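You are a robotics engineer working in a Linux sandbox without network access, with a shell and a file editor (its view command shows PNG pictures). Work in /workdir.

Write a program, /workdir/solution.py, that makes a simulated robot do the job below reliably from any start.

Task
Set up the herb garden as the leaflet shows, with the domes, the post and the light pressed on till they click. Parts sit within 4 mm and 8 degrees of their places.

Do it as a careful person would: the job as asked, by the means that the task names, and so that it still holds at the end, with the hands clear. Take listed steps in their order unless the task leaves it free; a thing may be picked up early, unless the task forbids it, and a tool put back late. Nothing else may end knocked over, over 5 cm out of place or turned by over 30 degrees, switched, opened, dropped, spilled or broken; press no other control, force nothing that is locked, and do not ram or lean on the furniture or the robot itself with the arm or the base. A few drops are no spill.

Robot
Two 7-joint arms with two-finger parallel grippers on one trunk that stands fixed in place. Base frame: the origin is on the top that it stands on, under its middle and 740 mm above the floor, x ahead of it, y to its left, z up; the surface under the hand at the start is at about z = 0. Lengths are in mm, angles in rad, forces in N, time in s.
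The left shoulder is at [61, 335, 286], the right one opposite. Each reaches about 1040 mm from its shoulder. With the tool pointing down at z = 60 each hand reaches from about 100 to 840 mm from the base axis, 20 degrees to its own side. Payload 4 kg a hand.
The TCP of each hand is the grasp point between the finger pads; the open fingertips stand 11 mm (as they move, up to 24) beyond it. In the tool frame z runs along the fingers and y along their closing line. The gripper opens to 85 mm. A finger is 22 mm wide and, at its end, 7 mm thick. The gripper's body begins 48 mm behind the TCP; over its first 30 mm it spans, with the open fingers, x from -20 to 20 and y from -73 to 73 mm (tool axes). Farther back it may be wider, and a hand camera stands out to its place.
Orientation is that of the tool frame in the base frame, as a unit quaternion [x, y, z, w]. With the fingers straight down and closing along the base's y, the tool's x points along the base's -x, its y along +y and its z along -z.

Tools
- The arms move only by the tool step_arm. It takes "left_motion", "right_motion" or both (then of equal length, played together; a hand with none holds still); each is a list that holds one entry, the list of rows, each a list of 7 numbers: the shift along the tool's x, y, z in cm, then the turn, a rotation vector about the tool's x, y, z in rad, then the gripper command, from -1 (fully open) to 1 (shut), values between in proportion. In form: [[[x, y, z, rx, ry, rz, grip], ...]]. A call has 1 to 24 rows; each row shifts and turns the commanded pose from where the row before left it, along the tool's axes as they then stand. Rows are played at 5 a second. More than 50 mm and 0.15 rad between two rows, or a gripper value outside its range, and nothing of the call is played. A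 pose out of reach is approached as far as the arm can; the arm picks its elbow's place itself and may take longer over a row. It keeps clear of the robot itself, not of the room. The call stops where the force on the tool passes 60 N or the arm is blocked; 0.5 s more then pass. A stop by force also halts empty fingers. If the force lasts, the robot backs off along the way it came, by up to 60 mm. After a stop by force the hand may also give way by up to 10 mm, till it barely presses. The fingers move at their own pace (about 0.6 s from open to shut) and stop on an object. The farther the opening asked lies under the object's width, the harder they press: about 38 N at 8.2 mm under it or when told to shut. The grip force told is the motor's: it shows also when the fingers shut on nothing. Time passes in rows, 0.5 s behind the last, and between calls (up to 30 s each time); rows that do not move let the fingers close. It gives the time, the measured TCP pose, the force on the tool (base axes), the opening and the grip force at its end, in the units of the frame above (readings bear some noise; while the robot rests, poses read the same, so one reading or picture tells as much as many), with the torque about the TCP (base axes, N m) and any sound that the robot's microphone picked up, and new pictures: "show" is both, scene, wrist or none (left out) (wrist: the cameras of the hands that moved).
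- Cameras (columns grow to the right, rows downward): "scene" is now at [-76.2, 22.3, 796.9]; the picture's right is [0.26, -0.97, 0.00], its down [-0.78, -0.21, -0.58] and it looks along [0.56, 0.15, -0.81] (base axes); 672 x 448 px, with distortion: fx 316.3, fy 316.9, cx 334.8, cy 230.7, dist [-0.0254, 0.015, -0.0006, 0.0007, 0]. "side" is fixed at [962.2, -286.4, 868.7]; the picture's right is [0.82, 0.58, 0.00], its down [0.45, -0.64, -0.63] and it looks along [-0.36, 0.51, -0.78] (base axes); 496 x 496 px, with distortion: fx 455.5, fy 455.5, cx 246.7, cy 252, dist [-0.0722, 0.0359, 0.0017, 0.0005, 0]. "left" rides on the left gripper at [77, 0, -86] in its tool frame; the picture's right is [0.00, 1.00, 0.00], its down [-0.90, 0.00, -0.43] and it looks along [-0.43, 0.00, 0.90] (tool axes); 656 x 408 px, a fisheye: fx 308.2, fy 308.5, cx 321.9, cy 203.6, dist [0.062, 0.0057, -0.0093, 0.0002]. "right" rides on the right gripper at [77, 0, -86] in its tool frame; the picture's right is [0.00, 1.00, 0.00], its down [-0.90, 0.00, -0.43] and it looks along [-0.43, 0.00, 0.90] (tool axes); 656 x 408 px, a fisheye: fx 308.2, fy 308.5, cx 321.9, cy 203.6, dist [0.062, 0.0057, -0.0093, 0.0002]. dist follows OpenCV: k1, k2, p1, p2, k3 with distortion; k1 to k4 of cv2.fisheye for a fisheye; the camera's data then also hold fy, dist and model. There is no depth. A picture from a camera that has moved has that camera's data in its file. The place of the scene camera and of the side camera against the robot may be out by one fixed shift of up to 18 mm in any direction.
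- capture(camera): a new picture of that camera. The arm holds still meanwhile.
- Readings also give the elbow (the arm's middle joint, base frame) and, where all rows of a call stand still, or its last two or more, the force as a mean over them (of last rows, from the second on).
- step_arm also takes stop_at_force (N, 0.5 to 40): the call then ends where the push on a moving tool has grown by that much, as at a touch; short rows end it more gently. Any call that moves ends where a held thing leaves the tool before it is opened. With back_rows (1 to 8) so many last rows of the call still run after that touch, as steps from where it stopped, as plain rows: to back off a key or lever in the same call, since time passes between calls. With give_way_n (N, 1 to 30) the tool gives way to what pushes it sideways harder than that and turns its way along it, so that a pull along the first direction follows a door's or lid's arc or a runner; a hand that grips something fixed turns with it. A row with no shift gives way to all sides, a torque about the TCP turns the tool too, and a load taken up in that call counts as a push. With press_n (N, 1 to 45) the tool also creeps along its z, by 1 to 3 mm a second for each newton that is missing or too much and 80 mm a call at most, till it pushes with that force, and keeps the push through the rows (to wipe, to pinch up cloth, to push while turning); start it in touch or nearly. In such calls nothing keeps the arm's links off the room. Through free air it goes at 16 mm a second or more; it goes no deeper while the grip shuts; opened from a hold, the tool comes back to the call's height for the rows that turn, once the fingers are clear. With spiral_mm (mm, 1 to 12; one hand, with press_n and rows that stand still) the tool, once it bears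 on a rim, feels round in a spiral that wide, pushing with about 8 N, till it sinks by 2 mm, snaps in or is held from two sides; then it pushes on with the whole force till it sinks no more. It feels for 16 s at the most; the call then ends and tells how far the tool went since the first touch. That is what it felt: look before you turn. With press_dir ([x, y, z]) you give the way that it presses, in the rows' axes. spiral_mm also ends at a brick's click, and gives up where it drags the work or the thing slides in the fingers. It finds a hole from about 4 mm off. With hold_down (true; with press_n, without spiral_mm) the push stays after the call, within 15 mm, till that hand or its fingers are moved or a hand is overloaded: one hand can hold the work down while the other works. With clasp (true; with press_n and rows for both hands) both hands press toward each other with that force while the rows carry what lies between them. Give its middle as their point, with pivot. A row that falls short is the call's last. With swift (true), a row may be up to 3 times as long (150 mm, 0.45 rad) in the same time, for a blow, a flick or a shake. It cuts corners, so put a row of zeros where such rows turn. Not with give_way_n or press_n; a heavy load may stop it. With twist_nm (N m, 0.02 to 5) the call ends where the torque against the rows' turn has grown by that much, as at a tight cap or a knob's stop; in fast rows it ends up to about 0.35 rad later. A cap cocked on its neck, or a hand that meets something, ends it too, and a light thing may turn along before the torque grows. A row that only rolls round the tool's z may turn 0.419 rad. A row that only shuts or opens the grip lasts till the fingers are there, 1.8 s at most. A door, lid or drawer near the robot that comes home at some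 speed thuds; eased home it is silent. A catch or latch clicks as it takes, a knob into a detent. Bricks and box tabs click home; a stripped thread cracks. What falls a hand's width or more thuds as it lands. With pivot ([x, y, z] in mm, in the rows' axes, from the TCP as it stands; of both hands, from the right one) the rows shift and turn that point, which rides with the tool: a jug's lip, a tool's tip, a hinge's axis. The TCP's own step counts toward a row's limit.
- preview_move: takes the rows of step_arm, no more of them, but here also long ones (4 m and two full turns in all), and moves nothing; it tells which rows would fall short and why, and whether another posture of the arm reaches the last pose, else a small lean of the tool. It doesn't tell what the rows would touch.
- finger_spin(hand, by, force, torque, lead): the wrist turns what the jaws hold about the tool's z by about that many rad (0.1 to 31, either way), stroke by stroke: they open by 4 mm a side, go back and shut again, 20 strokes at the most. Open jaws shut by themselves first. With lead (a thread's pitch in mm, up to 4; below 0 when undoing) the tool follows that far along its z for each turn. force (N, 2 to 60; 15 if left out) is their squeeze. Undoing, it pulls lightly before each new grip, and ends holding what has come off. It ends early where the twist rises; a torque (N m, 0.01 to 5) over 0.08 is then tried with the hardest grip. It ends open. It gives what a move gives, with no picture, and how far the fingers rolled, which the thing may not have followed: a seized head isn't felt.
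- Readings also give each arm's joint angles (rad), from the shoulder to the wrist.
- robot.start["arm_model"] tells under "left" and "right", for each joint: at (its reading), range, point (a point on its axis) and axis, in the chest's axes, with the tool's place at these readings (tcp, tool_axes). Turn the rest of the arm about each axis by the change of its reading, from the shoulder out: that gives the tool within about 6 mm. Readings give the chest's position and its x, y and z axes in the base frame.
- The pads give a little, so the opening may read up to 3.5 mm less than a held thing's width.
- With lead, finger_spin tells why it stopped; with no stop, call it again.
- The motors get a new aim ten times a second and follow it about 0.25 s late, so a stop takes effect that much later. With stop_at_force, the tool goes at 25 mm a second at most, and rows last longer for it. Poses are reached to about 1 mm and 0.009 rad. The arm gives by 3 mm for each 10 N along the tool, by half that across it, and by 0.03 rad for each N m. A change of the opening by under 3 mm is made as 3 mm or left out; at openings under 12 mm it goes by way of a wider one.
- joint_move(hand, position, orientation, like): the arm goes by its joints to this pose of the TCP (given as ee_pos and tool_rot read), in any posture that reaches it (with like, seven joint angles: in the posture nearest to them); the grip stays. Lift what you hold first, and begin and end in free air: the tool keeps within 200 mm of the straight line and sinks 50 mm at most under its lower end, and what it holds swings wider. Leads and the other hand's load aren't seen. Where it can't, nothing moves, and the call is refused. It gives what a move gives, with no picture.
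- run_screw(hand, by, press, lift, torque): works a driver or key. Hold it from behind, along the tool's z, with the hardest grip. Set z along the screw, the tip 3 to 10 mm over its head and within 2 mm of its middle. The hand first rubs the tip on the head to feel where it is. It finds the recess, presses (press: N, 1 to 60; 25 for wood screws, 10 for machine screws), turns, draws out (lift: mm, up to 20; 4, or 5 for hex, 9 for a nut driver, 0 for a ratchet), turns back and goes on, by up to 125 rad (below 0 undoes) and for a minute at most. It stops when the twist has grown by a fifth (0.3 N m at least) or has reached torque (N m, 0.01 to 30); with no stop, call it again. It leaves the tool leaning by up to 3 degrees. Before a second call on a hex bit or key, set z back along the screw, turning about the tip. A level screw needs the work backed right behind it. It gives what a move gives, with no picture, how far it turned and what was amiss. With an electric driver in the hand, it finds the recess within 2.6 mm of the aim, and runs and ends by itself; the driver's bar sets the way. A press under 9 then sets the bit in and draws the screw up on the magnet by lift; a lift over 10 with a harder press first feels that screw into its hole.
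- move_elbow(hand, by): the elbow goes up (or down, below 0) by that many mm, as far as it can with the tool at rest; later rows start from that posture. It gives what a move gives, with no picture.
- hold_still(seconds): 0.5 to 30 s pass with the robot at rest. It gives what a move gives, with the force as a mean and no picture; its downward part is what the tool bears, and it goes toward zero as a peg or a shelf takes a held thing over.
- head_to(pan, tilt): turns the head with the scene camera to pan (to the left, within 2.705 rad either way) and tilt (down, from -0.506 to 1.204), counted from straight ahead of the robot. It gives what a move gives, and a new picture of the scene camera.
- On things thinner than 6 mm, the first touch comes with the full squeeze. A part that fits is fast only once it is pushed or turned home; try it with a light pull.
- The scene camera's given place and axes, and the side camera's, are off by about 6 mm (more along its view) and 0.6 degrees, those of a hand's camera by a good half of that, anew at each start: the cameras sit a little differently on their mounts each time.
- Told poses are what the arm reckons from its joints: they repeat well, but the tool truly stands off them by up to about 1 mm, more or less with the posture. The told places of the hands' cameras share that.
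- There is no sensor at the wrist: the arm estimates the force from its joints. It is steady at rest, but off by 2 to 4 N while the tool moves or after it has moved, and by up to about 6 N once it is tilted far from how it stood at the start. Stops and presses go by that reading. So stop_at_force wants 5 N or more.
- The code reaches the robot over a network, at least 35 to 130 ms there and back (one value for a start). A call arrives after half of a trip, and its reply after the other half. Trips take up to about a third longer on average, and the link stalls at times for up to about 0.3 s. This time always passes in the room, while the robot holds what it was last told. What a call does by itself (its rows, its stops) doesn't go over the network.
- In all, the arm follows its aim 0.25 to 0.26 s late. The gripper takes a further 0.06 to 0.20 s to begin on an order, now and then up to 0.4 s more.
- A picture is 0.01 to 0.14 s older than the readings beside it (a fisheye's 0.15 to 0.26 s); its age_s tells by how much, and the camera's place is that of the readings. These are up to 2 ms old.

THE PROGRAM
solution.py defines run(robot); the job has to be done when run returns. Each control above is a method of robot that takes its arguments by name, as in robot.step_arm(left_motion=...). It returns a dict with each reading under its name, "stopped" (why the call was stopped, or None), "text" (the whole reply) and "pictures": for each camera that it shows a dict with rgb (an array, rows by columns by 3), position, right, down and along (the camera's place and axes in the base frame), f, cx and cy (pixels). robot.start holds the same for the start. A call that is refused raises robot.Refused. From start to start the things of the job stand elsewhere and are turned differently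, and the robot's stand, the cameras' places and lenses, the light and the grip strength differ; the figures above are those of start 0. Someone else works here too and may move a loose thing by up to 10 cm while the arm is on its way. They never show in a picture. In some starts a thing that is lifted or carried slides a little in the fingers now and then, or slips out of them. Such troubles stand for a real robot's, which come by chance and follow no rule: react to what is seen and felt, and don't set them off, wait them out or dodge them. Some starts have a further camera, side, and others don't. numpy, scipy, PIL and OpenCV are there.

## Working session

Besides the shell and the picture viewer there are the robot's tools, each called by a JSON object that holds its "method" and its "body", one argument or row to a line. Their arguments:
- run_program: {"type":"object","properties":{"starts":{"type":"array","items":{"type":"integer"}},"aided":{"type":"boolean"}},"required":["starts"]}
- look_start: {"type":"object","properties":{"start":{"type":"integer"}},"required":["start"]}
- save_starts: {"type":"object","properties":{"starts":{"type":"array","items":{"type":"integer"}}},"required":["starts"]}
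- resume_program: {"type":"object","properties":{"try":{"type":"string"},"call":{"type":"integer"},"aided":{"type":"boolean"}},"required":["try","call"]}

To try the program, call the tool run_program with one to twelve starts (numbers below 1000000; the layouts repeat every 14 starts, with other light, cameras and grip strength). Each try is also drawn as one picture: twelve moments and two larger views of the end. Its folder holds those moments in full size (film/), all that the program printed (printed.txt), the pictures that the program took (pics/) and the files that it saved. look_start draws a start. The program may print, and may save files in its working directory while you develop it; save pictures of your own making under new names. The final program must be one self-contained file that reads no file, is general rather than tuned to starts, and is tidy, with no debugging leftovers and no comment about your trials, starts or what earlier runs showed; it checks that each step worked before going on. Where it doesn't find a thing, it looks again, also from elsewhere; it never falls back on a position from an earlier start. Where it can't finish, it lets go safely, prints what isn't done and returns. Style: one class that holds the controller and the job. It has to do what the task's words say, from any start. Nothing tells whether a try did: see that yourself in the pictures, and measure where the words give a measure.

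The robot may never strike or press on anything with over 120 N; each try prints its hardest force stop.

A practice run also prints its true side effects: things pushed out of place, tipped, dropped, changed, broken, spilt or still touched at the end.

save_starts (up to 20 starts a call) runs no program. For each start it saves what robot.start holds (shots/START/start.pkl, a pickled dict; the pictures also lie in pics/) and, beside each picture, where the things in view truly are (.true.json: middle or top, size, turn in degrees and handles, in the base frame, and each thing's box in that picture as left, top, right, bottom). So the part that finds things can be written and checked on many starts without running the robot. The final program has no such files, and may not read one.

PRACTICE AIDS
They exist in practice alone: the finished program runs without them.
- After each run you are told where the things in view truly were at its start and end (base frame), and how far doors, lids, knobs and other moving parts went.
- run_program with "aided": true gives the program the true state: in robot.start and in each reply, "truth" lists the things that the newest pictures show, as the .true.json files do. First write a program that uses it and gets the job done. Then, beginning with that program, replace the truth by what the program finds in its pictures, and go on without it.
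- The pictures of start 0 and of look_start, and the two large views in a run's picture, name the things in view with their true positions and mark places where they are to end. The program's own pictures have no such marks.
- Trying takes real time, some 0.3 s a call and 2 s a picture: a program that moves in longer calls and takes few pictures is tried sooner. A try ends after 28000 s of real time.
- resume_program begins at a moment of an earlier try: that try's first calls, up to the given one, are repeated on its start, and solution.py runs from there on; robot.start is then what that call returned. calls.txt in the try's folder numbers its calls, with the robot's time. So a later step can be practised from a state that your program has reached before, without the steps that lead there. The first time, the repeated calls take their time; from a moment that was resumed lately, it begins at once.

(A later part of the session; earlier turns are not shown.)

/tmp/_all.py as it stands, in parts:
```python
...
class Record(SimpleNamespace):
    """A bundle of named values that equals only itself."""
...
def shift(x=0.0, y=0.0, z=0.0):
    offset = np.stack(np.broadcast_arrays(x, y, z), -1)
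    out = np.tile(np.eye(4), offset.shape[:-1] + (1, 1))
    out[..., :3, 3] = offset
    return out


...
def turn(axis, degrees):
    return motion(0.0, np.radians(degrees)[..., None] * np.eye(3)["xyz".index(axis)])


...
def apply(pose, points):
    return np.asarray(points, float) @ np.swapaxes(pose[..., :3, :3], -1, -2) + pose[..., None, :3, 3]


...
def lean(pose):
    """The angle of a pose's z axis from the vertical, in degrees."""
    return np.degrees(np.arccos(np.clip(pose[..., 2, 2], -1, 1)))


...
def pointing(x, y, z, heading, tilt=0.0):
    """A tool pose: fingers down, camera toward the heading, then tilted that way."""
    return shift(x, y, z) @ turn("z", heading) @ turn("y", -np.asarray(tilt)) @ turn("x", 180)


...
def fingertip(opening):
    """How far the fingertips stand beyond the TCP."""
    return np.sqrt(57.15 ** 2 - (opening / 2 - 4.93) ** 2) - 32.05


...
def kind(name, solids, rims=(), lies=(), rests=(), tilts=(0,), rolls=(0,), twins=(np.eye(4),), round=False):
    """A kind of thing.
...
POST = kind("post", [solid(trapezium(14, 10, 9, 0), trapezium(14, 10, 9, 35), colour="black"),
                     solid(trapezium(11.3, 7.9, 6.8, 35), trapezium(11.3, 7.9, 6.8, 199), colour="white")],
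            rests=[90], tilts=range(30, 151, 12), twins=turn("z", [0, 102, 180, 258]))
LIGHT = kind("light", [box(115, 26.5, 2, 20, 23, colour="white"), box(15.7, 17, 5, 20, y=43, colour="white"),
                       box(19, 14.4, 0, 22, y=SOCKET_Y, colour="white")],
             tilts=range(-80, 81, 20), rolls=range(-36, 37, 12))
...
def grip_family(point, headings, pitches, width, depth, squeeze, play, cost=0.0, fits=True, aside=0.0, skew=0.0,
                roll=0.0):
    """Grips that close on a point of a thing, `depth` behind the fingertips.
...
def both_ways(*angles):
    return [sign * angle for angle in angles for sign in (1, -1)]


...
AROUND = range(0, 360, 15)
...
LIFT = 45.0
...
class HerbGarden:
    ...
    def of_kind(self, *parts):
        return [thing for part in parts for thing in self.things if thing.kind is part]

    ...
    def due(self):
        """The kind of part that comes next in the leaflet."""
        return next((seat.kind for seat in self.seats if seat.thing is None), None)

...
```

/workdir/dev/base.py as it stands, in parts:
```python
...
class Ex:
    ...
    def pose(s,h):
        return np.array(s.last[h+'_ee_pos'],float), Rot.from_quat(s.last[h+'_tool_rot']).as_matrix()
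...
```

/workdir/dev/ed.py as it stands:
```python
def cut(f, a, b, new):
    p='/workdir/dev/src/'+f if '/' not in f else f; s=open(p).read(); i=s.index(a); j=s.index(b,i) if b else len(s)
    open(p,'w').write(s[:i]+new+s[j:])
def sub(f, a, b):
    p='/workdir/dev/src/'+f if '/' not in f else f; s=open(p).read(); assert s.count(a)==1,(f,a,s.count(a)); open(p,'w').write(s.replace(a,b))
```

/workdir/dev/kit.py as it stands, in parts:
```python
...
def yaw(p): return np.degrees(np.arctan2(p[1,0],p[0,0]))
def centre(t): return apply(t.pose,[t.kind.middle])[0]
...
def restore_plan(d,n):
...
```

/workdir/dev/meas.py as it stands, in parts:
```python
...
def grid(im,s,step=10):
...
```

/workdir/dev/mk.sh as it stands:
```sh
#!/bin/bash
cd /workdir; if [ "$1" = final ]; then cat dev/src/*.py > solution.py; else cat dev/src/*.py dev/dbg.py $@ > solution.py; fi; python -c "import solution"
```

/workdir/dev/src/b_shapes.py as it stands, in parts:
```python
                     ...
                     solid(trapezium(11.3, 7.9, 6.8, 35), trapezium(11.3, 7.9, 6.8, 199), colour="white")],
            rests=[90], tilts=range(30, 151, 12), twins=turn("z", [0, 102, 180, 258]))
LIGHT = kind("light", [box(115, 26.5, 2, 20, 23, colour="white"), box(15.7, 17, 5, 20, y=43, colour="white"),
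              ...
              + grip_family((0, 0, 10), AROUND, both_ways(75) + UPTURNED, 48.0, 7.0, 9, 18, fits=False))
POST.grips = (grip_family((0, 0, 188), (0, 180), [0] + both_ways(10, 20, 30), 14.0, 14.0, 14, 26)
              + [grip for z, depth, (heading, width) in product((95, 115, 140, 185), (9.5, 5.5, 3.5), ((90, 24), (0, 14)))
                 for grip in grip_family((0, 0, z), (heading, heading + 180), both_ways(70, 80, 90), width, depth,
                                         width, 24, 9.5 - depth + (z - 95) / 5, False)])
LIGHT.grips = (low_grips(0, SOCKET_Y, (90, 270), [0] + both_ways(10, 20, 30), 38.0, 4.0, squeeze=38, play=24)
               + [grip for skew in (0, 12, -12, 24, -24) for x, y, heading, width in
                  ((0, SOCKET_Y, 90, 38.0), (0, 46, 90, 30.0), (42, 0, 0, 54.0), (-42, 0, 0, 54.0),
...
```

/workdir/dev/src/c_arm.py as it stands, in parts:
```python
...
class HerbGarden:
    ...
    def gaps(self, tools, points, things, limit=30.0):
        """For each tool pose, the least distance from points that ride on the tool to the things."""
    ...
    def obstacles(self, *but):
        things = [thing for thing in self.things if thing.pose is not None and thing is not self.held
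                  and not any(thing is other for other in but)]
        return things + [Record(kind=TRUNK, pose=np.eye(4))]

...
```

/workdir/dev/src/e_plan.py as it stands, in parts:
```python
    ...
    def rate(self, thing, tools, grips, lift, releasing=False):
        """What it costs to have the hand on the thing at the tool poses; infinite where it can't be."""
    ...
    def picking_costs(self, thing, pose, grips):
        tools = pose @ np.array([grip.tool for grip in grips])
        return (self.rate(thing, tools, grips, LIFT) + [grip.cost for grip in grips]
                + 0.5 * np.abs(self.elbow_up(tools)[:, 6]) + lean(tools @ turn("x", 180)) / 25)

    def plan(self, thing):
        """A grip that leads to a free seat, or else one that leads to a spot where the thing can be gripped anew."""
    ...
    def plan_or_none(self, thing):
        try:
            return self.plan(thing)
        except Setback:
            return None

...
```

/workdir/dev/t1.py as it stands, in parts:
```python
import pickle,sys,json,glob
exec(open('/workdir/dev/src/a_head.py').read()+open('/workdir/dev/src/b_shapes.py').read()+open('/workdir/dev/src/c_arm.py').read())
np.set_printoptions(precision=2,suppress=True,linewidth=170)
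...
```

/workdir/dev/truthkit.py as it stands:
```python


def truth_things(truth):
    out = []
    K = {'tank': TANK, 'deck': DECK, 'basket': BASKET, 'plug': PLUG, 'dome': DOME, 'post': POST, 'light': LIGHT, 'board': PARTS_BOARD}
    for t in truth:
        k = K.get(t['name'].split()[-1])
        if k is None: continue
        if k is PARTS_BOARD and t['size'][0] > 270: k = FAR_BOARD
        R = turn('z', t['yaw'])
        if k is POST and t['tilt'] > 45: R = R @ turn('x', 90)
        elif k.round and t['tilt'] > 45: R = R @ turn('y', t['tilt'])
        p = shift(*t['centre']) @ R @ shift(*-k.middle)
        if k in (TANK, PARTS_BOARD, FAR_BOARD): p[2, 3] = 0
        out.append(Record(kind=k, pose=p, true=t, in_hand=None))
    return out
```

```bash
cd /workdir && cat dev/kit.py dev/dbg.py dev/lg.sh dev/ed.py dev/inj_room.py
```

```text
import time,pickle,sys,json,glob,os
_P=sorted(glob.glob('/workdir/dev/src/*.py'))
_src=''.join(open(f).read() for f in _P)+open('/workdir/dev/truthkit.py').read()
open('/tmp/_all.py','w').write(_src); exec(compile(_src,'/tmp/_all.py','exec'))
np.set_printoptions(precision=2,suppress=True,linewidth=170)
def new(st):
    st=dict(st); st['pictures']={'left':{'position':apply(motion(st['left_ee_pos'],Rotation.from_quat(st['left_tool_rot']).as_rotvec()),[CAMERA])[0]}}
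    return HerbGarden(Record(start=st))
def loadrun(d,names):
    st=pickle.load(open(d+'/start.pkl','rb')) if os.path.exists(d+'/start.pkl') else pickle.load(open('/workdir/shots/3/start.pkl','rb'))
    g=new(st); g.views=[]; recs=[]
    for n in names:
        r=pickle.load(open(f'{d}/{n}.pkl','rb')); p=r['pictures']['left']
        if 'tool' in r: tool=r['tool']
        else:
            tool=np.eye(4); tool[:3,3]=r['pose'][0]; tool[:3,:3]=r['pose'][1]
        g.views.append(g.make_view(p,tool,r.get('w',85))); recs.append(r)
    return g,recs
def bgr(view): return (255*(np.clip(view.image[:,:,::-1]/255,0,1))**0.75).astype(np.uint8).copy()
STARTS=[28,29,30,31,32,33,34,35,39,40,41]
def survey(s,names=None,mount=True):
    d=f'/workdir/runs/015_start{s}'
    g,recs=loadrun(d,names or [f's{i}' for i in range(13)])
    if mount:
        m=np.load(d+'/mount.npy'); g.mount=m if m.shape==(4,4) else motion(m[:3],np.radians(m[3:])); g.calibrated=True
    g.balance(g.views)
    for v in g.views: g.develop(v)
    seen=[]
    for r in [pickle.load(open(d+'/start.pkl','rb'))]+recs:
        for t in r['truth']:
            if not any(u['name']==t['name'] and np.linalg.norm(np.subtract(u['centre'],t['centre']))<15 for u in seen): seen.append(t)
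    g.truth=truth_things(seen)
    return g

LAB={'wood':(90,160,210),'green':(40,140,40),'brown':(0,0,230),'blue':(255,160,0),'white':(255,255,255),'black':(120,0,120)}
def labels(v): return (sum(v.shares[k][...,None]*np.array(c) for k,c in LAB.items())*(.3+.7*v.clear[...,None])).astype(np.uint8)
def tile(ims,cols,out='/tmp/m.png'):
    ims=list(ims); H=max(i.shape[0] for i in ims); W=max(i.shape[1] for i in ims)
    ims=[np.pad(i,((0,H-i.shape[0]),(0,W-i.shape[1]),(0,0))) for i in ims]
    while len(ims)%cols: ims.append(np.zeros_like(ims[0]))
    cv2.imwrite(out,np.vstack([np.hstack(ims[i:i+cols]) for i in range(0,len(ims),cols)]))
def overlay(g,v,things,scale=1,crop=None,reach=2.5,found=True):
    im=bgr(v); o=np.zeros(2)
    if crop is not None:
        P=np.vstack([project(v,apply(t.pose,t.kind.corners)) for t in crop]); lo=np.clip(P.min(0)-12,0,[640,390]).astype(int); hi=np.clip(P.max(0)+12,lo+8,[656,408]).astype(int)
        im=im[lo[1]:hi[1],lo[0]:hi[0]]; o=lo
        if scale>20: scale=scale/max(im.shape[:2])
    im=cv2.resize(im,None,fx=scale,fy=scale,interpolation=cv2.INTER_CUBIC)
    for t in things:
        f=g.match_edges(v,t,reach)
        if not f: continue
        px=project(v,f.points); n=unit(project(v,f.points+.1*unit(f.pull))-px)
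        for p,nn,of,st,ol in zip(px,n,f.offset,f.strength,f.outline):
            q=lambda p: tuple(np.round(((p-o+.5)*scale-.5)*16).astype(int))
            cv2.circle(im,q(p),16,(0,0,255) if ol else (255,0,255),-1,cv2.LINE_AA,4)
            if found and st>.15: cv2.line(im,q(p),q(p+of*nn),(0,255,255),1,cv2.LINE_AA,4)
    return im
def twist(m): return np.r_[m[:3,3],np.degrees(rotvec(m))]
def yaw(p): return np.degrees(np.arctan2(p[1,0],p[0,0]))
def centre(t): return apply(t.pose,[t.kind.middle])[0]
def restore(d,n):
    r=pickle.load(open(f'{d}/v{n:03d}.pkl','rb')); st=r['state']
    g=new(pickle.load(open(d+'/start.pkl','rb')))
    g.mount,g.gain,g.table,g.reply,g.calibrated=st['mount'],st['gain'],st['table'],st['reply'],True
    for t,u in zip(g.things,st['things']):
        for k in ('pose','last','in_hand','seated','clicked','fell'): setattr(t,k,u.get(k))
    if len(st['things'])<16: g.things[-1].pose=shift(570,-2,0)
    g.held=g.things[st['held']] if st['held'] is not None else None
    for s,i in zip(g.seats,st['seats']): s.thing=g.things[i] if i is not None else None
    g.grip=Record(**st['grip']) if st['grip'] else None; g.opening=st['opening']
    g.as_gripped=inverse(g.grip.hold) if g.grip else None
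    g.biases=[st['bias']] if 'bias' in st else [r['pictures']['left']['position']-apply(r['tool'],[CAMERA])[0]]
    return g,g.make_view(r['pictures']['left'],g.tool(),r['w']),r
def restore_plan(d,n):
    st=pickle.load(open(f'{d}/plan{n:03d}.pkl','rb'))
    g=new(pickle.load(open(d+'/start.pkl','rb')))
    g.mount,g.gain,g.table,g.reply,g.calibrated=st['mount'],st['gain'],st['table'],st['reply'],True
    for t,u in zip(g.things,st['things']):
        for k in ('pose','last','in_hand','seated','clicked','fell'): setattr(t,k,u.get(k))
    if len(st['things'])<16: g.things[-1].pose=shift(570,-2,0)
    g.held=g.things[st['held']] if st['held'] is not None else None
    for s,i in zip(g.seats,st['seats']): s.thing=g.things[i] if i is not None else None
    g.grip=Record(**st['grip']) if st['grip'] else None; g.opening=st['opening']; g.biases=[st.get('bias',np.zeros(3))]
    return g


import pickle, time, traceback
np.set_printoptions(precision=1, suppress=True, linewidth=220)


class Dbg(HerbGarden):
    n = 0
    truth = []
    off = np.zeros(3)

    def say(self, *a):
        print('%6.1f' % self.reply['time_s'], *a)

    def state(self):
        return dict(things=[dict(name=t.kind.name, pose=t.pose, last=t.last, in_hand=t.in_hand, seated=t.seated, clicked=t.clicked, fell=t.fell) for t in self.things],
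                    held=self.things.index(self.held) if self.held else None, mount=self.mount, gain=self.gain, table=self.table, reply={k: v for k, v in self.reply.items() if k != 'pictures'},
                    seats=[self.things.index(s.thing) if s.thing else None for s in self.seats], grip=self.grip and vars(self.grip), opening=self.opening, bias=np.mean(self.biases, 0))

    def look(self):
        self.reply = self.robot.hold_still(seconds=0.5)
        if self.held:
            self.held.pose = self.tool() @ self.held.in_hand
        r = self.robot.capture(camera='left')
        self.truth = r.get('truth', []); self.note_bias(r['pictures']['left'])
        pickle.dump(dict(pictures=r['pictures'], truth=self.truth, tool=self.tool(), w=self.width(), state=self.state()), open('v%03d.pkl' % self.n, 'wb'))
        v = self.make_view(r['pictures']['left'], self.tool(), self.width()); v.n = self.n; self.n += 1
        return v

    def cmp(self, t):
        if t.pose is None: return 'lost'
        c = apply(t.pose, [t.kind.middle])[0]
        s = '%s at %s tilt %.1f yaw %.1f' % (t.kind.name, c, lean(t.pose), heading_of(t.pose))
        m = [u for u in self.truth if u['name'].split()[-1] == t.kind.name.split()[-1]]
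        if m:
            u = min(m, key=lambda u: np.linalg.norm(c - u['centre']))
            s += ' | err %s true tilt %d yaw %d' % (c - u['centre'] - self.off, u['tilt'], u['yaw'])
        return s

    def survey(self):
        t0 = time.time(); super().survey(); self.say('survey %.0fs' % (time.time() - t0), 'mount', self.mount[:3, 3], np.degrees(rotvec(self.mount)))
        self.truth = self.robot.start.get('truth', [])
        m = [u for u in self.truth if 'tank' in u['name']]
        if m: self.off = apply(self.tank.pose, [TANK.middle])[0] - m[0]['centre']
        for t in self.things: self.say('  ', self.cmp(t))

    def find_missing(self, views):
        miss = [t for t in self.things if t.pose is None]; r = super().find_missing(views)
        self.say('find_missing', len(views), 'views up to v%d' % views[-1].n, r, [self.cmp(t) for t in miss] if len(miss) < 15 else [t.kind.name for t in miss if t.pose is None]); return r

    def follow(self, things, views, *a):
        thing = things[0]; b = thing.pose; a0 = self.agreement(things, views); r = super().follow(things, views, *a); d = apart(b, thing.pose)
        if r is False or not thing.seated or len(views) > 1 or self.target: self.say('  follow v%d' % views[-1].n, r, 'agree %.2f->%.2f/%.0f moved %s %.1f' % (a0[0], *self.agreement(things, views), (thing.pose - b)[:3, 3], d[1]), self.cmp(thing) if not thing.seated or len(views) > 1 else 'garden')
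        return r

    def fit_in_hand(self, view):
        b = self.held.in_hand; r = super().fit_in_hand(view); m = self.held.in_hand @ inverse(b)
        self.say('  in hand v%d agree %.2f/%.0f w %.1f' % (view.n, r, self.agreement([self.held], [view])[1], self.width()), m[:3, 3], np.degrees(rotvec(m)), self.cmp(self.held)); return r

    def fetch(self, thing, grip):
        T = thing.pose @ grip.tool
        self.say('FETCH', self.cmp(thing), 'grip at', grip.hold[:3, 3], 'lean %.0f head %.0f' % (180 - lean(T), heading_of(T)), 'w', grip.width); super().fetch(thing, grip)

    def set_down(self, spot):
        self.say('SETDOWN', spot[:3, 3], '%.0f' % heading_of(spot)); super().set_down(spot)

    def insert(self, seat, index):
        T = self.seat_poses(seat)[index] @ inverse(self.held.in_hand)
        self.say('INSERT', seat.kind.name, self.seats.index(seat), 'lean %.0f head %.0f' % (180 - lean(T), heading_of(T))); self.target = (seat, index)
        try: super().insert(seat, index)
        finally: self.target = None
    target = None

    def play(self, poses, hand='left', **o):
        r = super().play(poses, hand, **o)
        if 'press_n' in o or r or self.held and 'stop_at_force' in o:
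            e = ''
            if self.target and self.held:
                tip = [[0, SOCKET_Y * (self.held.kind is LIGHT), 0]]; P = self.seat_poses(self.target[0])[self.target[1]]
                e = 'off %s' % (apply(self.tool() @ self.held.in_hand, tip) - apply(P, tip))[0]
            self.say('    ', {k: v for k, v in o.items() if k != 'press_dir'}, e or self.tool()[:3, 3], 'F', self.force(), 'w', self.width(), self.heard, (r or '')[:90], ' '.join(l for l in self.reply['text'].splitlines() if 'spiral' in l or 'felt' in l)[:250])
        return r

    def press_from_above(self, thing):
        self.say('PRESS', self.cmp(thing)); super().press_from_above(thing); self.say('   clicked', thing.clicked)

    def measure_post(self):
        p = self.of_kind(POST)[0]; b = apply(p.pose, [POST.button])[0]; super().measure_post(); self.say('post top', b, '->', apply(p.pose, [POST.button])[0], self.cmp(p))

    def choose(self, part):
        t0 = time.time(); pickle.dump(self.state(), open('plan%03d.pkl' % self.n, 'wb')); r = super().choose(part); self.say('choose %.1fs cost %.1f' % (time.time() - t0, r[1].cost if r[1] else -1), 'spot' if r[1] and r[1].spot is not None else ''); return r

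    def nudge(self, thing):
        self.say('NUDGE', self.cmp(thing)); super().nudge(thing)

    def make_room(self, thing):
        self.say('MAKE ROOM', self.cmp(thing)); super().make_room(thing)

    def review(self):
        r = super().review(); self.say('review', r); return r

    def measure_garden(self):
        v = super().measure_garden(); self.say('garden', ' '.join('%s %.2f/%.0f' % (t.kind.name, *self.agreement([t], v)) for t in self.garden())); return v

    fails = 0
    def recover(self):
        self.fails += 1
        if isinstance(__import__('sys').exc_info()[1], ValueError): traceback.print_exc(file=__import__('sys').stdout)
        if self.fails > MAXFAIL: raise Stuck('debug limit')
        super().recover()


MAXFAIL = 9


def run(robot):
    import sys
    pickle.dump({k: v for k, v in robot.start.items() if k != 'pictures'}, open('start.pkl', 'wb'))
    out = sys.stdout; sys.stdout = log = open('log.txt', 'w'); t0 = time.time()
    try: g = Dbg(robot); g.run()
    except Exception: traceback.print_exc(file=log)
    finally: sys.stdout = out; log.close()
    L = open('log.txt').read().splitlines()
    print('\n'.join([l[:110] for l in L[:-1] if l.startswith(('Setback', 'Stopping'))][:8] + L[-1:]), '| sim %.0f real %.0f' % (g.reply['time_s'], time.time() - t0))
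#!/bin/bash
# lg.sh run pattern [before] [after] [max]
grep -v "follow.*True.*garden" /workdir/runs/$1*/log.txt | grep -v " choose " | sed 's/stopped in row \([0-9]*\) (left hand): the force on the tool changed.*/touch/' | grep -B${3:-6} -A${4:-3} -m${5:-1} -E "$2" | cut -c1-${W:-200}
def cut(f, a, b, new):
    p='/workdir/dev/src/'+f if '/' not in f else f; s=open(p).read(); i=s.index(a); j=s.index(b,i) if b else len(s)
    open(p,'w').write(s[:i]+new+s[j:])
def sub(f, a, b):
    p='/workdir/dev/src/'+f if '/' not in f else f; s=open(p).read(); assert s.count(a)==1,(f,a,s.count(a)); open(p,'w').write(s.replace(a,b))

_choose = Dbg.choose
def choose(self, part):
    thing, plan = _choose(self, part)
    done = self.__dict__.setdefault('done', [])
    if part.round and part.name not in done:
        done.append(part.name); return thing, None
    return thing, plan
Dbg.choose = choose
_pc = Dbg.plan_clearing
Dbg.plan_clearing = lambda self, thing: _pc(self, thing) if (len(self.done) + int(self.tank.pose[0, 3] / 7)) % 3 == 0 else None
```

```bash
cd /workdir && cat > dev/t26.py <<'E'
exec(open('/workdir/dev/kit.py').read())
g=restore_plan('runs/029_start63',129)
post=g.of_kind(POST)[0]
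print(post.pose, centre(post))
for t in g.things: print(t.kind.name, None if t.pose is None else (centre(t), yaw(t.pose)), t.seated)
thing=post; part=POST; others=g.obstacles(thing)
body, middle = apply(thing.pose, part.skin), apply(thing.pose, [part.middle])[0]
least = np.clip(g.gaps(shift(z=3) @ thing.pose[None], part.skin, others)[0] - 1, -2.5, 0)
print('least',least,[(o.kind.name,g.gaps(shift(z=3)@thing.pose[None],part.skin,[o])[0]) for o in others])
for way, length in product(turn("z", AROUND)[:, :3, 0], (25, 50, 90, 140)):
    track = shift(*np.outer(way, np.linspace(10, length, 8)) + [[0], [0], [3]]) @ thing.pose
    room = g.gaps(track, part.skin, others, 60.0)
    if room.min()>least: print(way,length,room)
heading, tilt = (grid.ravel() for grid in np.meshgrid(AROUND, [0, 15, 30, 45]))
spot = apply(thing.pose, [part.middle * [1, 0.3, 1]])[0]
height = body[np.linalg.norm((body - spot)[:, :2], axis=1) < 40, 2].max() + 3
starts = pointing(*spot[:2], height + tilt / 6, heading, tilt) @ shift(z=-fingertip(0.0))
print(spot,height)
print(g.rate(None, starts, [Record(width=0.0, wide=0.0)] * len(tilt), LIFT).reshape(4,-1))
E
python dev/t26.py
```

```text
[[ -0.99   0.     0.14 686.69]
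 [  0.14   0.01   0.99  40.14]
 [  0.     1.    -0.01   8.29]
 [  0.     0.     0.     1.  ]] [700.64 138.65   7.29]
tank (array([591.01, 218.06,  39.02]), np.float64(98.8516364054376)) True
parts board (array([376.65, 220.  ,  12.98]), np.float64(176.87635480231896)) False
far board (array([882.43, 204.16,   4.74]), np.float64(-168.07013581627314)) False
deck (array([606.71, 220.42,  83.52]), np.float64(-81.2741823304053)) True
post (array([700.64, 138.65,   7.29]), np.float64(171.93682002846344)) False
light (array([819.72, 235.68,  20.93]), np.float64(25.9353223774968)) False
basket (array([619.75, 135.41,  69.02]), np.float64(-21.274182225201862)) True
plug (array([606.71, 220.42,  74.02]), np.float64(83.72581771254681)) True
dome (array([593.66, 305.42,  99.91]), np.float64(128.7258176711068)) True
basket (array([593.66, 305.42,  69.01]), np.float64(-51.274182328893204)) True
plug (array([619.75, 135.41,  74.02]), np.float64(-141.27418212453472)) True
dome (array([606.7 , 220.42,  99.92]), np.float64(143.72581771516582)) True
basket (array([606.71, 220.42,  69.02]), np.float64(-21.274182225201862)) True
plug (array([593.66, 305.42,  74.01]), np.float64(-6.274182165974706)) True
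dome (array([619.75, 135.41,  99.92]), np.float64(-171.2741821230226)) True
leaflet (array([ 515.67, -102.28,  134.01]), np.float64(-1.696348053020402)) False
least 0.0 [('tank', np.float64(5.579987528601322)), ('parts board', np.float64(30.0)), ('far board', np.float64(6.796600341796875)), ('deck', np.float64(30.0)), ('light', np.float64(9.575829316299794)), ('basket', np.float64(30.0)), ('plug', np.float64(30.0)), ('dome', np.float64(30.0)), ('basket', np.float64(30.0)), ('plug', np.float64(30.0)), ('dome', np.float64(30.0)), ('basket', np.float64(30.0)), ('plug', np.float64(30.0)), ('dome', np.float64(30.0)), ('leaflet', np.float64(30.0)), ('trunk', np.float64(30.0))]
[0. 1. 0.] 25 [3.94 3.43 3.25 2.99 2.49 2.4  2.04 1.63]
[-0.26 -0.97  0.  ] 25 [3.98 3.73 3.62 3.15 3.01 2.79 2.34 2.28]
[-0. -1.  0.] 25 [6.58 6.88 7.33 7.42 7.83 8.18 8.27 8.77]
[-0. -1.  0.] 50 [6.58 7.39 8.21 8.51 7.71 6.91 5.94 0.83]
[ 0.26 -0.97  0.  ] 25 [6.26 6.15 6.03 5.88 5.05 4.22 3.37 2.54]
[700.64 138.65   7.29] 17.480832235491476
[[inf inf inf inf inf inf inf inf inf inf inf inf inf inf inf inf inf inf inf inf inf inf inf inf]
 [inf inf inf inf inf inf inf inf inf inf inf inf inf inf inf inf inf inf inf inf inf inf inf inf]
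 [inf inf inf inf inf inf inf inf inf inf inf inf inf inf inf inf inf inf inf inf inf inf inf inf]
 [inf inf inf inf inf inf inf inf inf inf inf inf inf inf inf inf inf inf inf inf inf inf inf inf]]
```

```bash
cd /workdir && cat dev/t23.py; cat > dev/t26.py <<'E'
exec(open('/workdir/dev/kit.py').read())
g=restore_plan('runs/029_start63',129)
post=g.of_kind(POST)[0]
extra=[grip for z, depth, (heading, width) in product((20,50,70), (9.5, 5.5, 3.5), ((90, 24), (0, 14)))
                 for grip in grip_family((0, 0, z), (heading, heading + 180), both_ways(50,60,70, 80, 90,100,110,120,130), width+4*(z<35), depth,
                                         width, 24, 9.5 - depth + abs(z - 95) / 5, False)]
light=g.of_kind(LIGHT)[0]
for lp in (light.pose,None):
    light.pose=lp
    c=g.picking_costs(post,post.pose,extra)
    print([(e.hold[:3,3].round(),round(float(lean(e.hold))),round(x,1)) for e,x in zip(extra,c) if np.isfinite(x)])
E
python dev/t26.py
```

```text
exec(open('/workdir/dev/kit.py').read())
# coverage: a loose part lying anywhere near the others
from collections import Counter
np.set_printoptions(precision=0)
rng=np.random.default_rng(int(sys.argv[1])); C=Counter(); t00=time.time()
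runs=[d for d in sorted(glob.glob('runs/02[78]_start*')) if len(glob.glob(d+'/plan*'))>12]
while time.time()-t00<float(sys.argv[2]):
    d=runs[rng.integers(len(runs))]; ps=sorted(glob.glob(d+'/plan*.pkl')); n=int(ps[rng.integers(len(ps))][-7:-4])
    g=restore_plan(d,n); part=g.due()
    if part is None or not part.round: continue
    t=[t for t in g.of_kind(part) if not t.seated][0]; others=g.obstacles(t)
    for _ in range(2000):
        rest=part.rests[[1,1,1,0,2][rng.integers(5)]]
        P=shift(rng.uniform(130,560),rng.uniform(0,400),0)@turn('z',rng.uniform(0,360))@rest
        pts=apply(P,part.skin); h=g.bare_height(pts[pts[:,2]<3])
        if np.isnan(h).any() or h.min()!=h.max(): continue
        P=shift(z=h[0])@P
        if g.gaps(shift(z=1.5)@P[None],part.skin,others)[0]<0: continue
        if g.gaps(shift(z=12)@P[None],part.skin,others)[0]<10: break
    t.pose=P; t0=time.time()
    try: p=g.plan(t); r='direct' if p.spot is None else 'regrip'
    except Setback as e:
        g.crowded=t; r=str(e)[:8]+'>'
        c=g.plan_clearing(t)
        if c: r+='clear '+c[0].kind.name
        else:
            try: g.plan_nudge(t); r+='nudge'
            except Setback: r+='FAIL'
        print(d[-7:],n,part.name,apply(P,[part.middle])[0],'tilt %.0f head %.0f'%(lean(P),heading_of(P)),r,'%.0fs'%(time.time()-t0),flush=True)
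    C[part.name,r]+=1
print(sorted(C.items()))
[(array([ 0., 19., 17.]), 80, np.float64(28.2)), (array([ 0., 21., 16.]), 80, np.float64(30.0)), (array([ 0., 20., 13.]), 70, np.float64(43.5))]
[(array([ 0., 19., 17.]), 80, np.float64(28.2)), (array([ 0., 21., 16.]), 80, np.float64(30.0)), (array([ 0., 20., 13.]), 70, np.float64(43.5))]
```

```bash
cd /workdir && grep -h -A4 "FETCH post" runs/02[6789]*/log.txt | grep -E "FETCH|in hand" | cut -c1-175 | head -40
```

```text
 632.3 FETCH post at [178.  205.2  24.3] tilt 89.8 yaw -5.1 | err [-0.3  0.1  0.2] true tilt 90 yaw -5 grip at [  0.   14.2 190.2] lean 20 head -96 w 24
 654.8   in hand v94 agree 0.67/44 w 22.0 [-0.1  1.7  0. ] [ 6.4  0.2 -2.7] post at [179.2 207.6  68.9] tilt 89.7 yaw -5.0 | err [1.9 1.5 0.9] true tilt 90 yaw -5
 711.2 FETCH post at [686.2 171.3  60.4] tilt 53.5 yaw 67.4 | err [ 7.9 -2.8 -5.7] true tilt 54 yaw 68 grip at [ -0.  -18.  191.6] lean 16 head -22 w 24
 756.3   in hand v104 agree 0.83/37 w 21.6 [-5.3 -3.9 -5.6] [-15.1  -0.2  -5.2] post at [682.5 171.6 111.3] tilt 53.2 yaw 76.4 | err [ 4.2 -3.5  2.3] true tilt 54 yaw 68
 806.9 FETCH post at [712.7 175.3   8.2] tilt 90.5 yaw 159.1 | err [0.4 0.2 0.2] true tilt 91 yaw 159 grip at [  0.   19.2 135. ] lean 1 head -111 w 24
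 852.0   in hand v114 agree 0.68/57 w 20.2 [0.4 2.4 0.8] [ 8.5 -0.3  0.1] post at [713.3 176.1  52.2] tilt 90.1 yaw 159.2 | err [ 2.   1.  -0.9] true tilt 91 yaw 159
 509.6 FETCH post at [158.5 201.9  23.9] tilt 89.7 yaw -0.1 | err [ 0.3 -0.7 -0.2] true tilt 90 yaw 0 grip at [  0.   14.2 190.2] lean 20 head -90 w 24
 525.7   in hand v81 agree 0.67/31 w 22.1 [-0.   1.3  0.3] [ 7.7  1.6 -2.8] post at [159.2 201.7  66. ] tilt 88.1 yaw -0.4 | err [ 1.  -0.8  1. ] true tilt 88 yaw -1
 424.4 FETCH post at [197.3 205.3  22.3] tilt 89.7 yaw -1.2 | err [ 0.1 -0.2 -1.7] true tilt 90 yaw -1 grip at [  0.   18.  191.6] lean 20 head -91 w 24
 440.7   in hand v74 agree 0.70/46 w 22.0 [-0.6  0.1 -0.1] [0.  0.8 0.2] post at [196.9 205.   66.5] tilt 89.0 yaw -1.7 | err [-0.3  0.4 -0.5] true tilt 89 yaw -2
 493.8 FETCH post at [646.2 375.7   7.1] tilt 91.1 yaw 45.7 | err [ 0.   0.1 -0.9] true tilt 91 yaw 46 grip at [ -0.  -21.2 185. ] lean 2 head 136 w 24
 541.5   in hand v84 agree 0.89/14 w 21.7 [-0.3  2.6  0.1] [7.1 0.  0.2] post at [645.5 375.3  51.9] tilt 91.3 yaw 45.4 | err [-0.8 -0.3 -0.1] true tilt 92 yaw 46
 563.5 FETCH post at [681.1 236.9  99.5] tilt 0.0 yaw -58.5 | err [ 0.8  1.3 -0.5] true tilt 0 yaw -57 grip at [  0.    0.  199.1] lean 0 head -59 w 14.0
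 574.7 FETCH post at [681.1 236.9  99.5] tilt 0.0 yaw -58.5 | err [ 0.8  1.3 -0.5] true tilt 0 yaw -57 grip at [ -0.   -0.  199.1] lean 0 head 121 w 14.0
 601.1   in hand v90 agree 0.83/33 w 13.3 [-0.2 -0.   0.1] [ 0.  -0.3  0.1] post at [680.5 233.6 143.9] tilt 0.4 yaw -57.6 | err [ 0.3 -1.  -1.1] true tilt 0 yaw -57
 563.8 FETCH post at [176.1 204.2  23.7] tilt 89.8 yaw -5.0 | err [-0.3 -0.5 -0.3] true tilt 90 yaw -5 grip at [  0.   14.2 190.2] lean 20 head -95 w 24
 582.7   in hand v90 agree 0.67/49 w 22.1 [-0.2  0.2  0.1] [-0.1 -0.3 -0.1] post at [175.9 206.3  69.1] tilt 90.1 yaw -5.0 | err [0.5 1.7 0.1] true tilt 90 yaw -5
 451.4 FETCH post at [171.3 203.3  22.7] tilt 89.9 yaw 0.0 | err [ 0.1 -0.5 -1.4] true tilt 90 yaw 0 grip at [  0.   18.  191.6] lean 20 head -90 w 24
 468.6   in hand v79 agree 0.67/29 w 21.9 [-1.  -0.  -0.1] [-1.9  2.3  1. ] post at [170.6 206.1  64.7] tilt 87.8 yaw -0.5 | err [-0.6  1.4 -0.3] true tilt 88 yaw 0
 617.0 FETCH post at [158.5 201.6  23.9] tilt 89.5 yaw 0.1 | err [ 0.3 -0.9 -0.2] true tilt 90 yaw 0 grip at [  0.   14.2 120.2] lean 20 head -90 w 24
 634.2   in hand v96 agree 0.64/50 w 22.1 [-1.5 -0.  -0.2] [ -0.1 -26.2   0.8] post at [158.3 206.7  80.1] tilt 115.6 yaw -0.7 | err [ 1.1  3.2 11.1] true tilt 90 yaw 0
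 659.7 FETCH post at [803.5 282.6 109.5] tilt 0.1 yaw 22.5 | err [ 1.3 -2.9 -0.5] true tilt 0 yaw 23 grip at [ -3.8   0.  198.4] lean 20 head 22 w 14.0
 428.7 FETCH post at [197.3 205.3  22.3] tilt 89.8 yaw -1.3 | err [-0.  -0.3 -1.7] true tilt 90 yaw -1 grip at [  0.   18.  101.6] lean 20 head -91 w 24
 446.7   in hand v74 agree 0.71/63 w 22.0 [ 2.7 -0.3  1. ] [-2.6 -2.4  0.7] post at [195.7 204.7  66.7] tilt 92.2 yaw -0.9 | err [-1.6 -0.8 -3.3] true tilt 90 yaw -1
 470.1 FETCH post at [679.5 302.   99.5] tilt 0.2 yaw 12.5 | err [ 0.2 -1.5 -0.6] true tilt 0 yaw 12 grip at [  0.    0.  199.1] lean 0 head 12 w 14.0
 503.5 FETCH post at [176.4 204.2  23.6] tilt 89.9 yaw -5.0 | err [-0.  -0.5 -0.4] true tilt 90 yaw -5 grip at [  0.   14.2 145.2] lean 20 head -95 w 24
 522.9   in hand v82 agree 0.68/66 w 22.1 [-0.1  0.4  0.3] [-0.4 -0.2  0.3] post at [176.6 204.1  67.4] tilt 90.1 yaw -5.6 | err [ 0.1 -0.6  0.4] true tilt 90 yaw -6
 542.9 FETCH post at [672.   48.2  99.5] tilt 0.1 yaw -3.9 | err [-0.5 -0.5 -0.6] true tilt 0 yaw -3 grip at [ -1.9   0.  198.9] lean 10 head -4 w 14.0
 499.2 FETCH post at [171.1 203.2  22.5] tilt 89.8 yaw 0.2 | err [-0.  -0.6 -1.6] true tilt 90 yaw 0 grip at [  0.   18.  101.6] lean 20 head -90 w 24
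 518.8   in hand v85 agree 0.80/61 w 21.9 [ 0.6 -0.1  0.5] [-1.7 -1.1  0.2] post at [170.2 205.9  66.7] tilt 91.1 yaw 0.5 | err [-0.9  2.1 -1.4] true tilt 90 yaw 0
 541.6 FETCH post at [692.9 183.5  99.5] tilt 0.2 yaw 0.7 | err [-0.3 -1.2 -0.6] true tilt 0 yaw 0 grip at [  0.    0.  199.1] lean 0 head 1 w 14.0
 543.5 FETCH post at [163.8 192.4  23.7] tilt 89.7 yaw 0.7 | err [ 0.1  0.2 -0.3] true tilt 90 yaw 0 grip at [  0.   14.2 145.2] lean 20 head -90 w 24
 568.2   in hand v78 agree 0.65/54 w 22.0 [-0.1  1.7  0.2] [ 6.5 -0.9 -2.3] post at [164.  191.2  69. ] tilt 90.6 yaw 0.2 | err [ 0.3 -1.   0.9] true tilt 90 yaw 0
 594.4 FETCH post at [473.7  72.8  99.5] tilt 0.1 yaw -11.8 | err [-1.  -0.4 -0.6] true tilt 0 yaw -14 grip at [  0.    0.  199.1] lean 0 head -12 w 14.0
 542.7 FETCH post at [173.9 189.   22.2] tilt 89.7 yaw 1.7 | err [-0.3 -0.1 -1.8] true tilt 90 yaw 1 grip at [  0.   18.  121.6] lean 20 head -89 w 24
 563.9   in hand v88 agree 0.68/79 w 22.1 [-0.2  0.1  0.5] [-0.2 -0.4  0.1] post at [173.4 192.6  66.6] tilt 90.2 yaw 0.8 | err [-0.8  2.5 -1.5] true tilt 90 yaw 1
 585.7 FETCH post at [483.2 181.6  99.5] tilt 0.1 yaw -19.9 | err [-2.  -2.5 -0.5] true tilt 0 yaw -19 grip at [  0.    0.  199.1] lean 0 head -20 w 14.0
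 620.7 FETCH post at [168.5 202.3  23.8] tilt 89.7 yaw 0.4 | err [-0.3 -1.1 -0.3] true tilt 90 yaw 0 grip at [  0.   14.2 145.2] lean 20 head -90 w 24
 674.9 FETCH post at [167.5 199.4  24.2] tilt 89.7 yaw 0.8 | err [-0.3 -1.   0.2] true tilt 90 yaw 1 grip at [  0.   14.2 100.2] lean 20 head -90 w 24
 721.9   in hand v87 agree 0.68/60 w 22.0 [0.7 1.8 0.8] [ 6.8 -1.5 -2. ] post at [167.9 200.   67.2] tilt 91.4 yaw 0.0 | err [ 1.1 -0.4  0.2] true tilt 90 yaw 0
```

```bash
cd /workdir && cat > /tmp/e.py <<'E'
exec(open('/workdir/dev/ed.py').read())
cut('b_shapes.py','POST.grips = ','LIGHT.grips = ','''POST.grips = (grip_family((0, 0, 188), (0, 180), [0] + both_ways(10, 20, 30), 14.0, 14.0, 14, 26)
              + [grip for z, depth in product((20, 55, 95, 115, 140, 185), (9.5, 5.5, 3.5))
                 for heading, width in ((90, 24 + 4 * (z < 35)), (0, 14 + 4 * (z < 35)))
                 for grip in grip_family((0, 0, z), (heading, heading + 180), both_ways(70, 80, 90), width, depth,
                                         width, 24, 9.5 - depth + abs(z - 95) / 5, False)])
''')
sub('b_shapes.py','rests=[90], tilts=range(30, 151, 12)','lies=[90], tilts=range(30, 151, 12)')
E
python /tmp/e.py; cat > dev/t26.py <<'E'
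exec(open('/workdir/dev/kit.py').read())
g=restore_plan('runs/029_start63',129)
post=g.of_kind(POST)[0]
t0=time.time(); p=g.plan(post); print(p.grip.hold[:3,3],p.spot,p.cost,time.time()-t0)
for d in sorted(glob.glob('runs/02[789]_start*')):
    for f in sorted(glob.glob(d+'/plan*.pkl')):
        n=int(f[-7:-4]); g=restore_plan(d,n)
        if g.due() is POST and g.held is None:
            post=g.of_kind(POST)[0]; t0=time.time(); p=g.plan_or_none(post)
            print(d[-7:],n,centre(post),p and (p.grip.hold[:3,3],p.spot[:3,3] if p.spot is not None else None,p.spot is not None and round(float(lean(p.spot))),round(p.cost)),'%.1fs'%(time.time()-t0))
            break
E
python dev/t26.py
```

```text
Traceback (most recent call last):
  File "/workdir/dev/t26.py", line 4, in <module>
    t0=time.time(); p=g.plan(post); print(p.grip.hold[:3,3],p.spot,p.cost,time.time()-t0)
                      ~~~~~~^^^^^^
  File "/tmp/_all.py", line 1394, in plan
    raise Setback("no grip reaches the " + thing.kind.name)
Setback: no grip reaches the post
```

```bash
cd /workdir && cat > /tmp/e.py <<'E'
exec(open('/workdir/dev/ed.py').read())
cut('b_shapes.py','POST.grips = ','LIGHT.grips = ','''POST.grips = (grip_family((0, 0, 188), (0, 180), [0] + both_ways(10, 20, 30), 14.0, 14.0, 14, 26)
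              + [grip for z, depth in product((20, 55, 95, 115, 140, 185), (9.5, 5.5, 3.5))
                 for heading, width in (((90, 28), (0, 18)) if z < 35 else ((90, 24), (0, 14)))
                 for grip in grip_family((0, 0, z), (heading, heading + 180),
                                         both_ways(70, 80, 90) if z > 90 else both_ways(90, 100, 110), width, depth,
                                         width, 24, 9.5 - depth + abs(z - 95) / 5 + 15 * (z < 90), False)])
''')
E
python /tmp/e.py; python dev/t26.py
```

```text
[ 0.   18.59 16.72] [[ -0.56  -0.     0.83 130.31]
 [  0.83  -0.     0.56 -75.22]
 [  0.     1.     0.     9.  ]
 [  0.     0.     0.     1.  ]] 116.94981862480894 2.2750415802001953
start42 94 [158.5  201.64  23.89] (array([  0.  ,  14.25, 120.19]), array([313.94, -22.92,   0.  ]), 0, 34) 2.3s
start43 72 [197.27 205.27  22.33] (array([  0.  ,  18.01, 101.55]), array([791.11, 229.4 ,  10.  ]), 0, 34) 2.4s
start46 80 [176.41 204.17  23.63] (array([  0.  ,  14.25, 120.19]), array([667.69,  64.17,   0.  ]), 0, 30) 2.5s
start50 83 [171.11 203.19  22.47] (array([  0.  ,  18.01, 101.55]), array([651.38, 287.18,   0.  ]), 0, 31) 2.5s
start51 76 [163.82 192.37  23.73] (array([  0.  ,  14.25, 120.19]), array([692.07,  44.97,   0.  ]), 0, 29) 2.5s
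start53 86 [173.9  189.04  22.17] (array([  0.  ,  18.01, 101.55]), array([470.58, 211.09,   0.  ]), 0, 32) 2.3s
start54 79 [168.53 202.27  23.78] (array([  0.  ,  14.25, 120.19]), array([313.94, -22.92,   0.  ]), 0, 33) 2.3s
start56 77 [159.47 201.62  23.02] (array([  0.  ,  14.25, 120.19]), array([313.94, -22.92,   0.  ]), 0, 34) 2.3s
start58 79 [170.59 203.06  23.9 ] (array([  0.  ,  14.25, 120.19]), array([667.87,  91.31,   0.  ]), 0, 29) 2.3s
start61 72 [155.75 186.57  23.14] (array([  0.  ,  18.01, 101.55]), array([712.  , 217.62,  10.  ]), 0, 31) 2.3s
start62 81 [168.21 213.23  23.33] (array([  0.  ,  14.25, 120.19]), array([691.23, 239.13,   0.  ]), 0, 33) 2.4s
start52 103 [152.34 201.64  23.25] (array([  0.  ,  14.25, 145.19]), array([473.37,  53.04,   0.  ]), 0, 32) 2.3s
start55 96 [153.56 187.81  22.91] (array([  0.  ,  18.01, 121.55]), array([692.07,  44.97,   0.  ]), 0, 33) 2.7s
start57 86 [197.41 206.13  23.13] (array([  0.  ,  14.25, 100.19]), array([791.11, 229.4 ,  10.  ]), 0, 30) 2.7s
start59 97 [529.68  94.51  99.46] (array([  0.  ,   0.  , 199.06]), None, False, 0) 0.3s
start60 145 [265.67 133.42  21.49] (array([19.27,  0.  , 98.4 ]), array([294.46, 201.9 ,  10.  ]), 0, 21) 2.4s
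start63 119 [272.15 224.24  22.58] (array([  0.  ,  18.01, 121.55]), array([692.07,  44.97,   0.  ]), 0, 30) 2.5s
```

```bash
cd /workdir && dev/mk.sh && cp -r dev/src dev/src_v5
```

```text
(no output)
```

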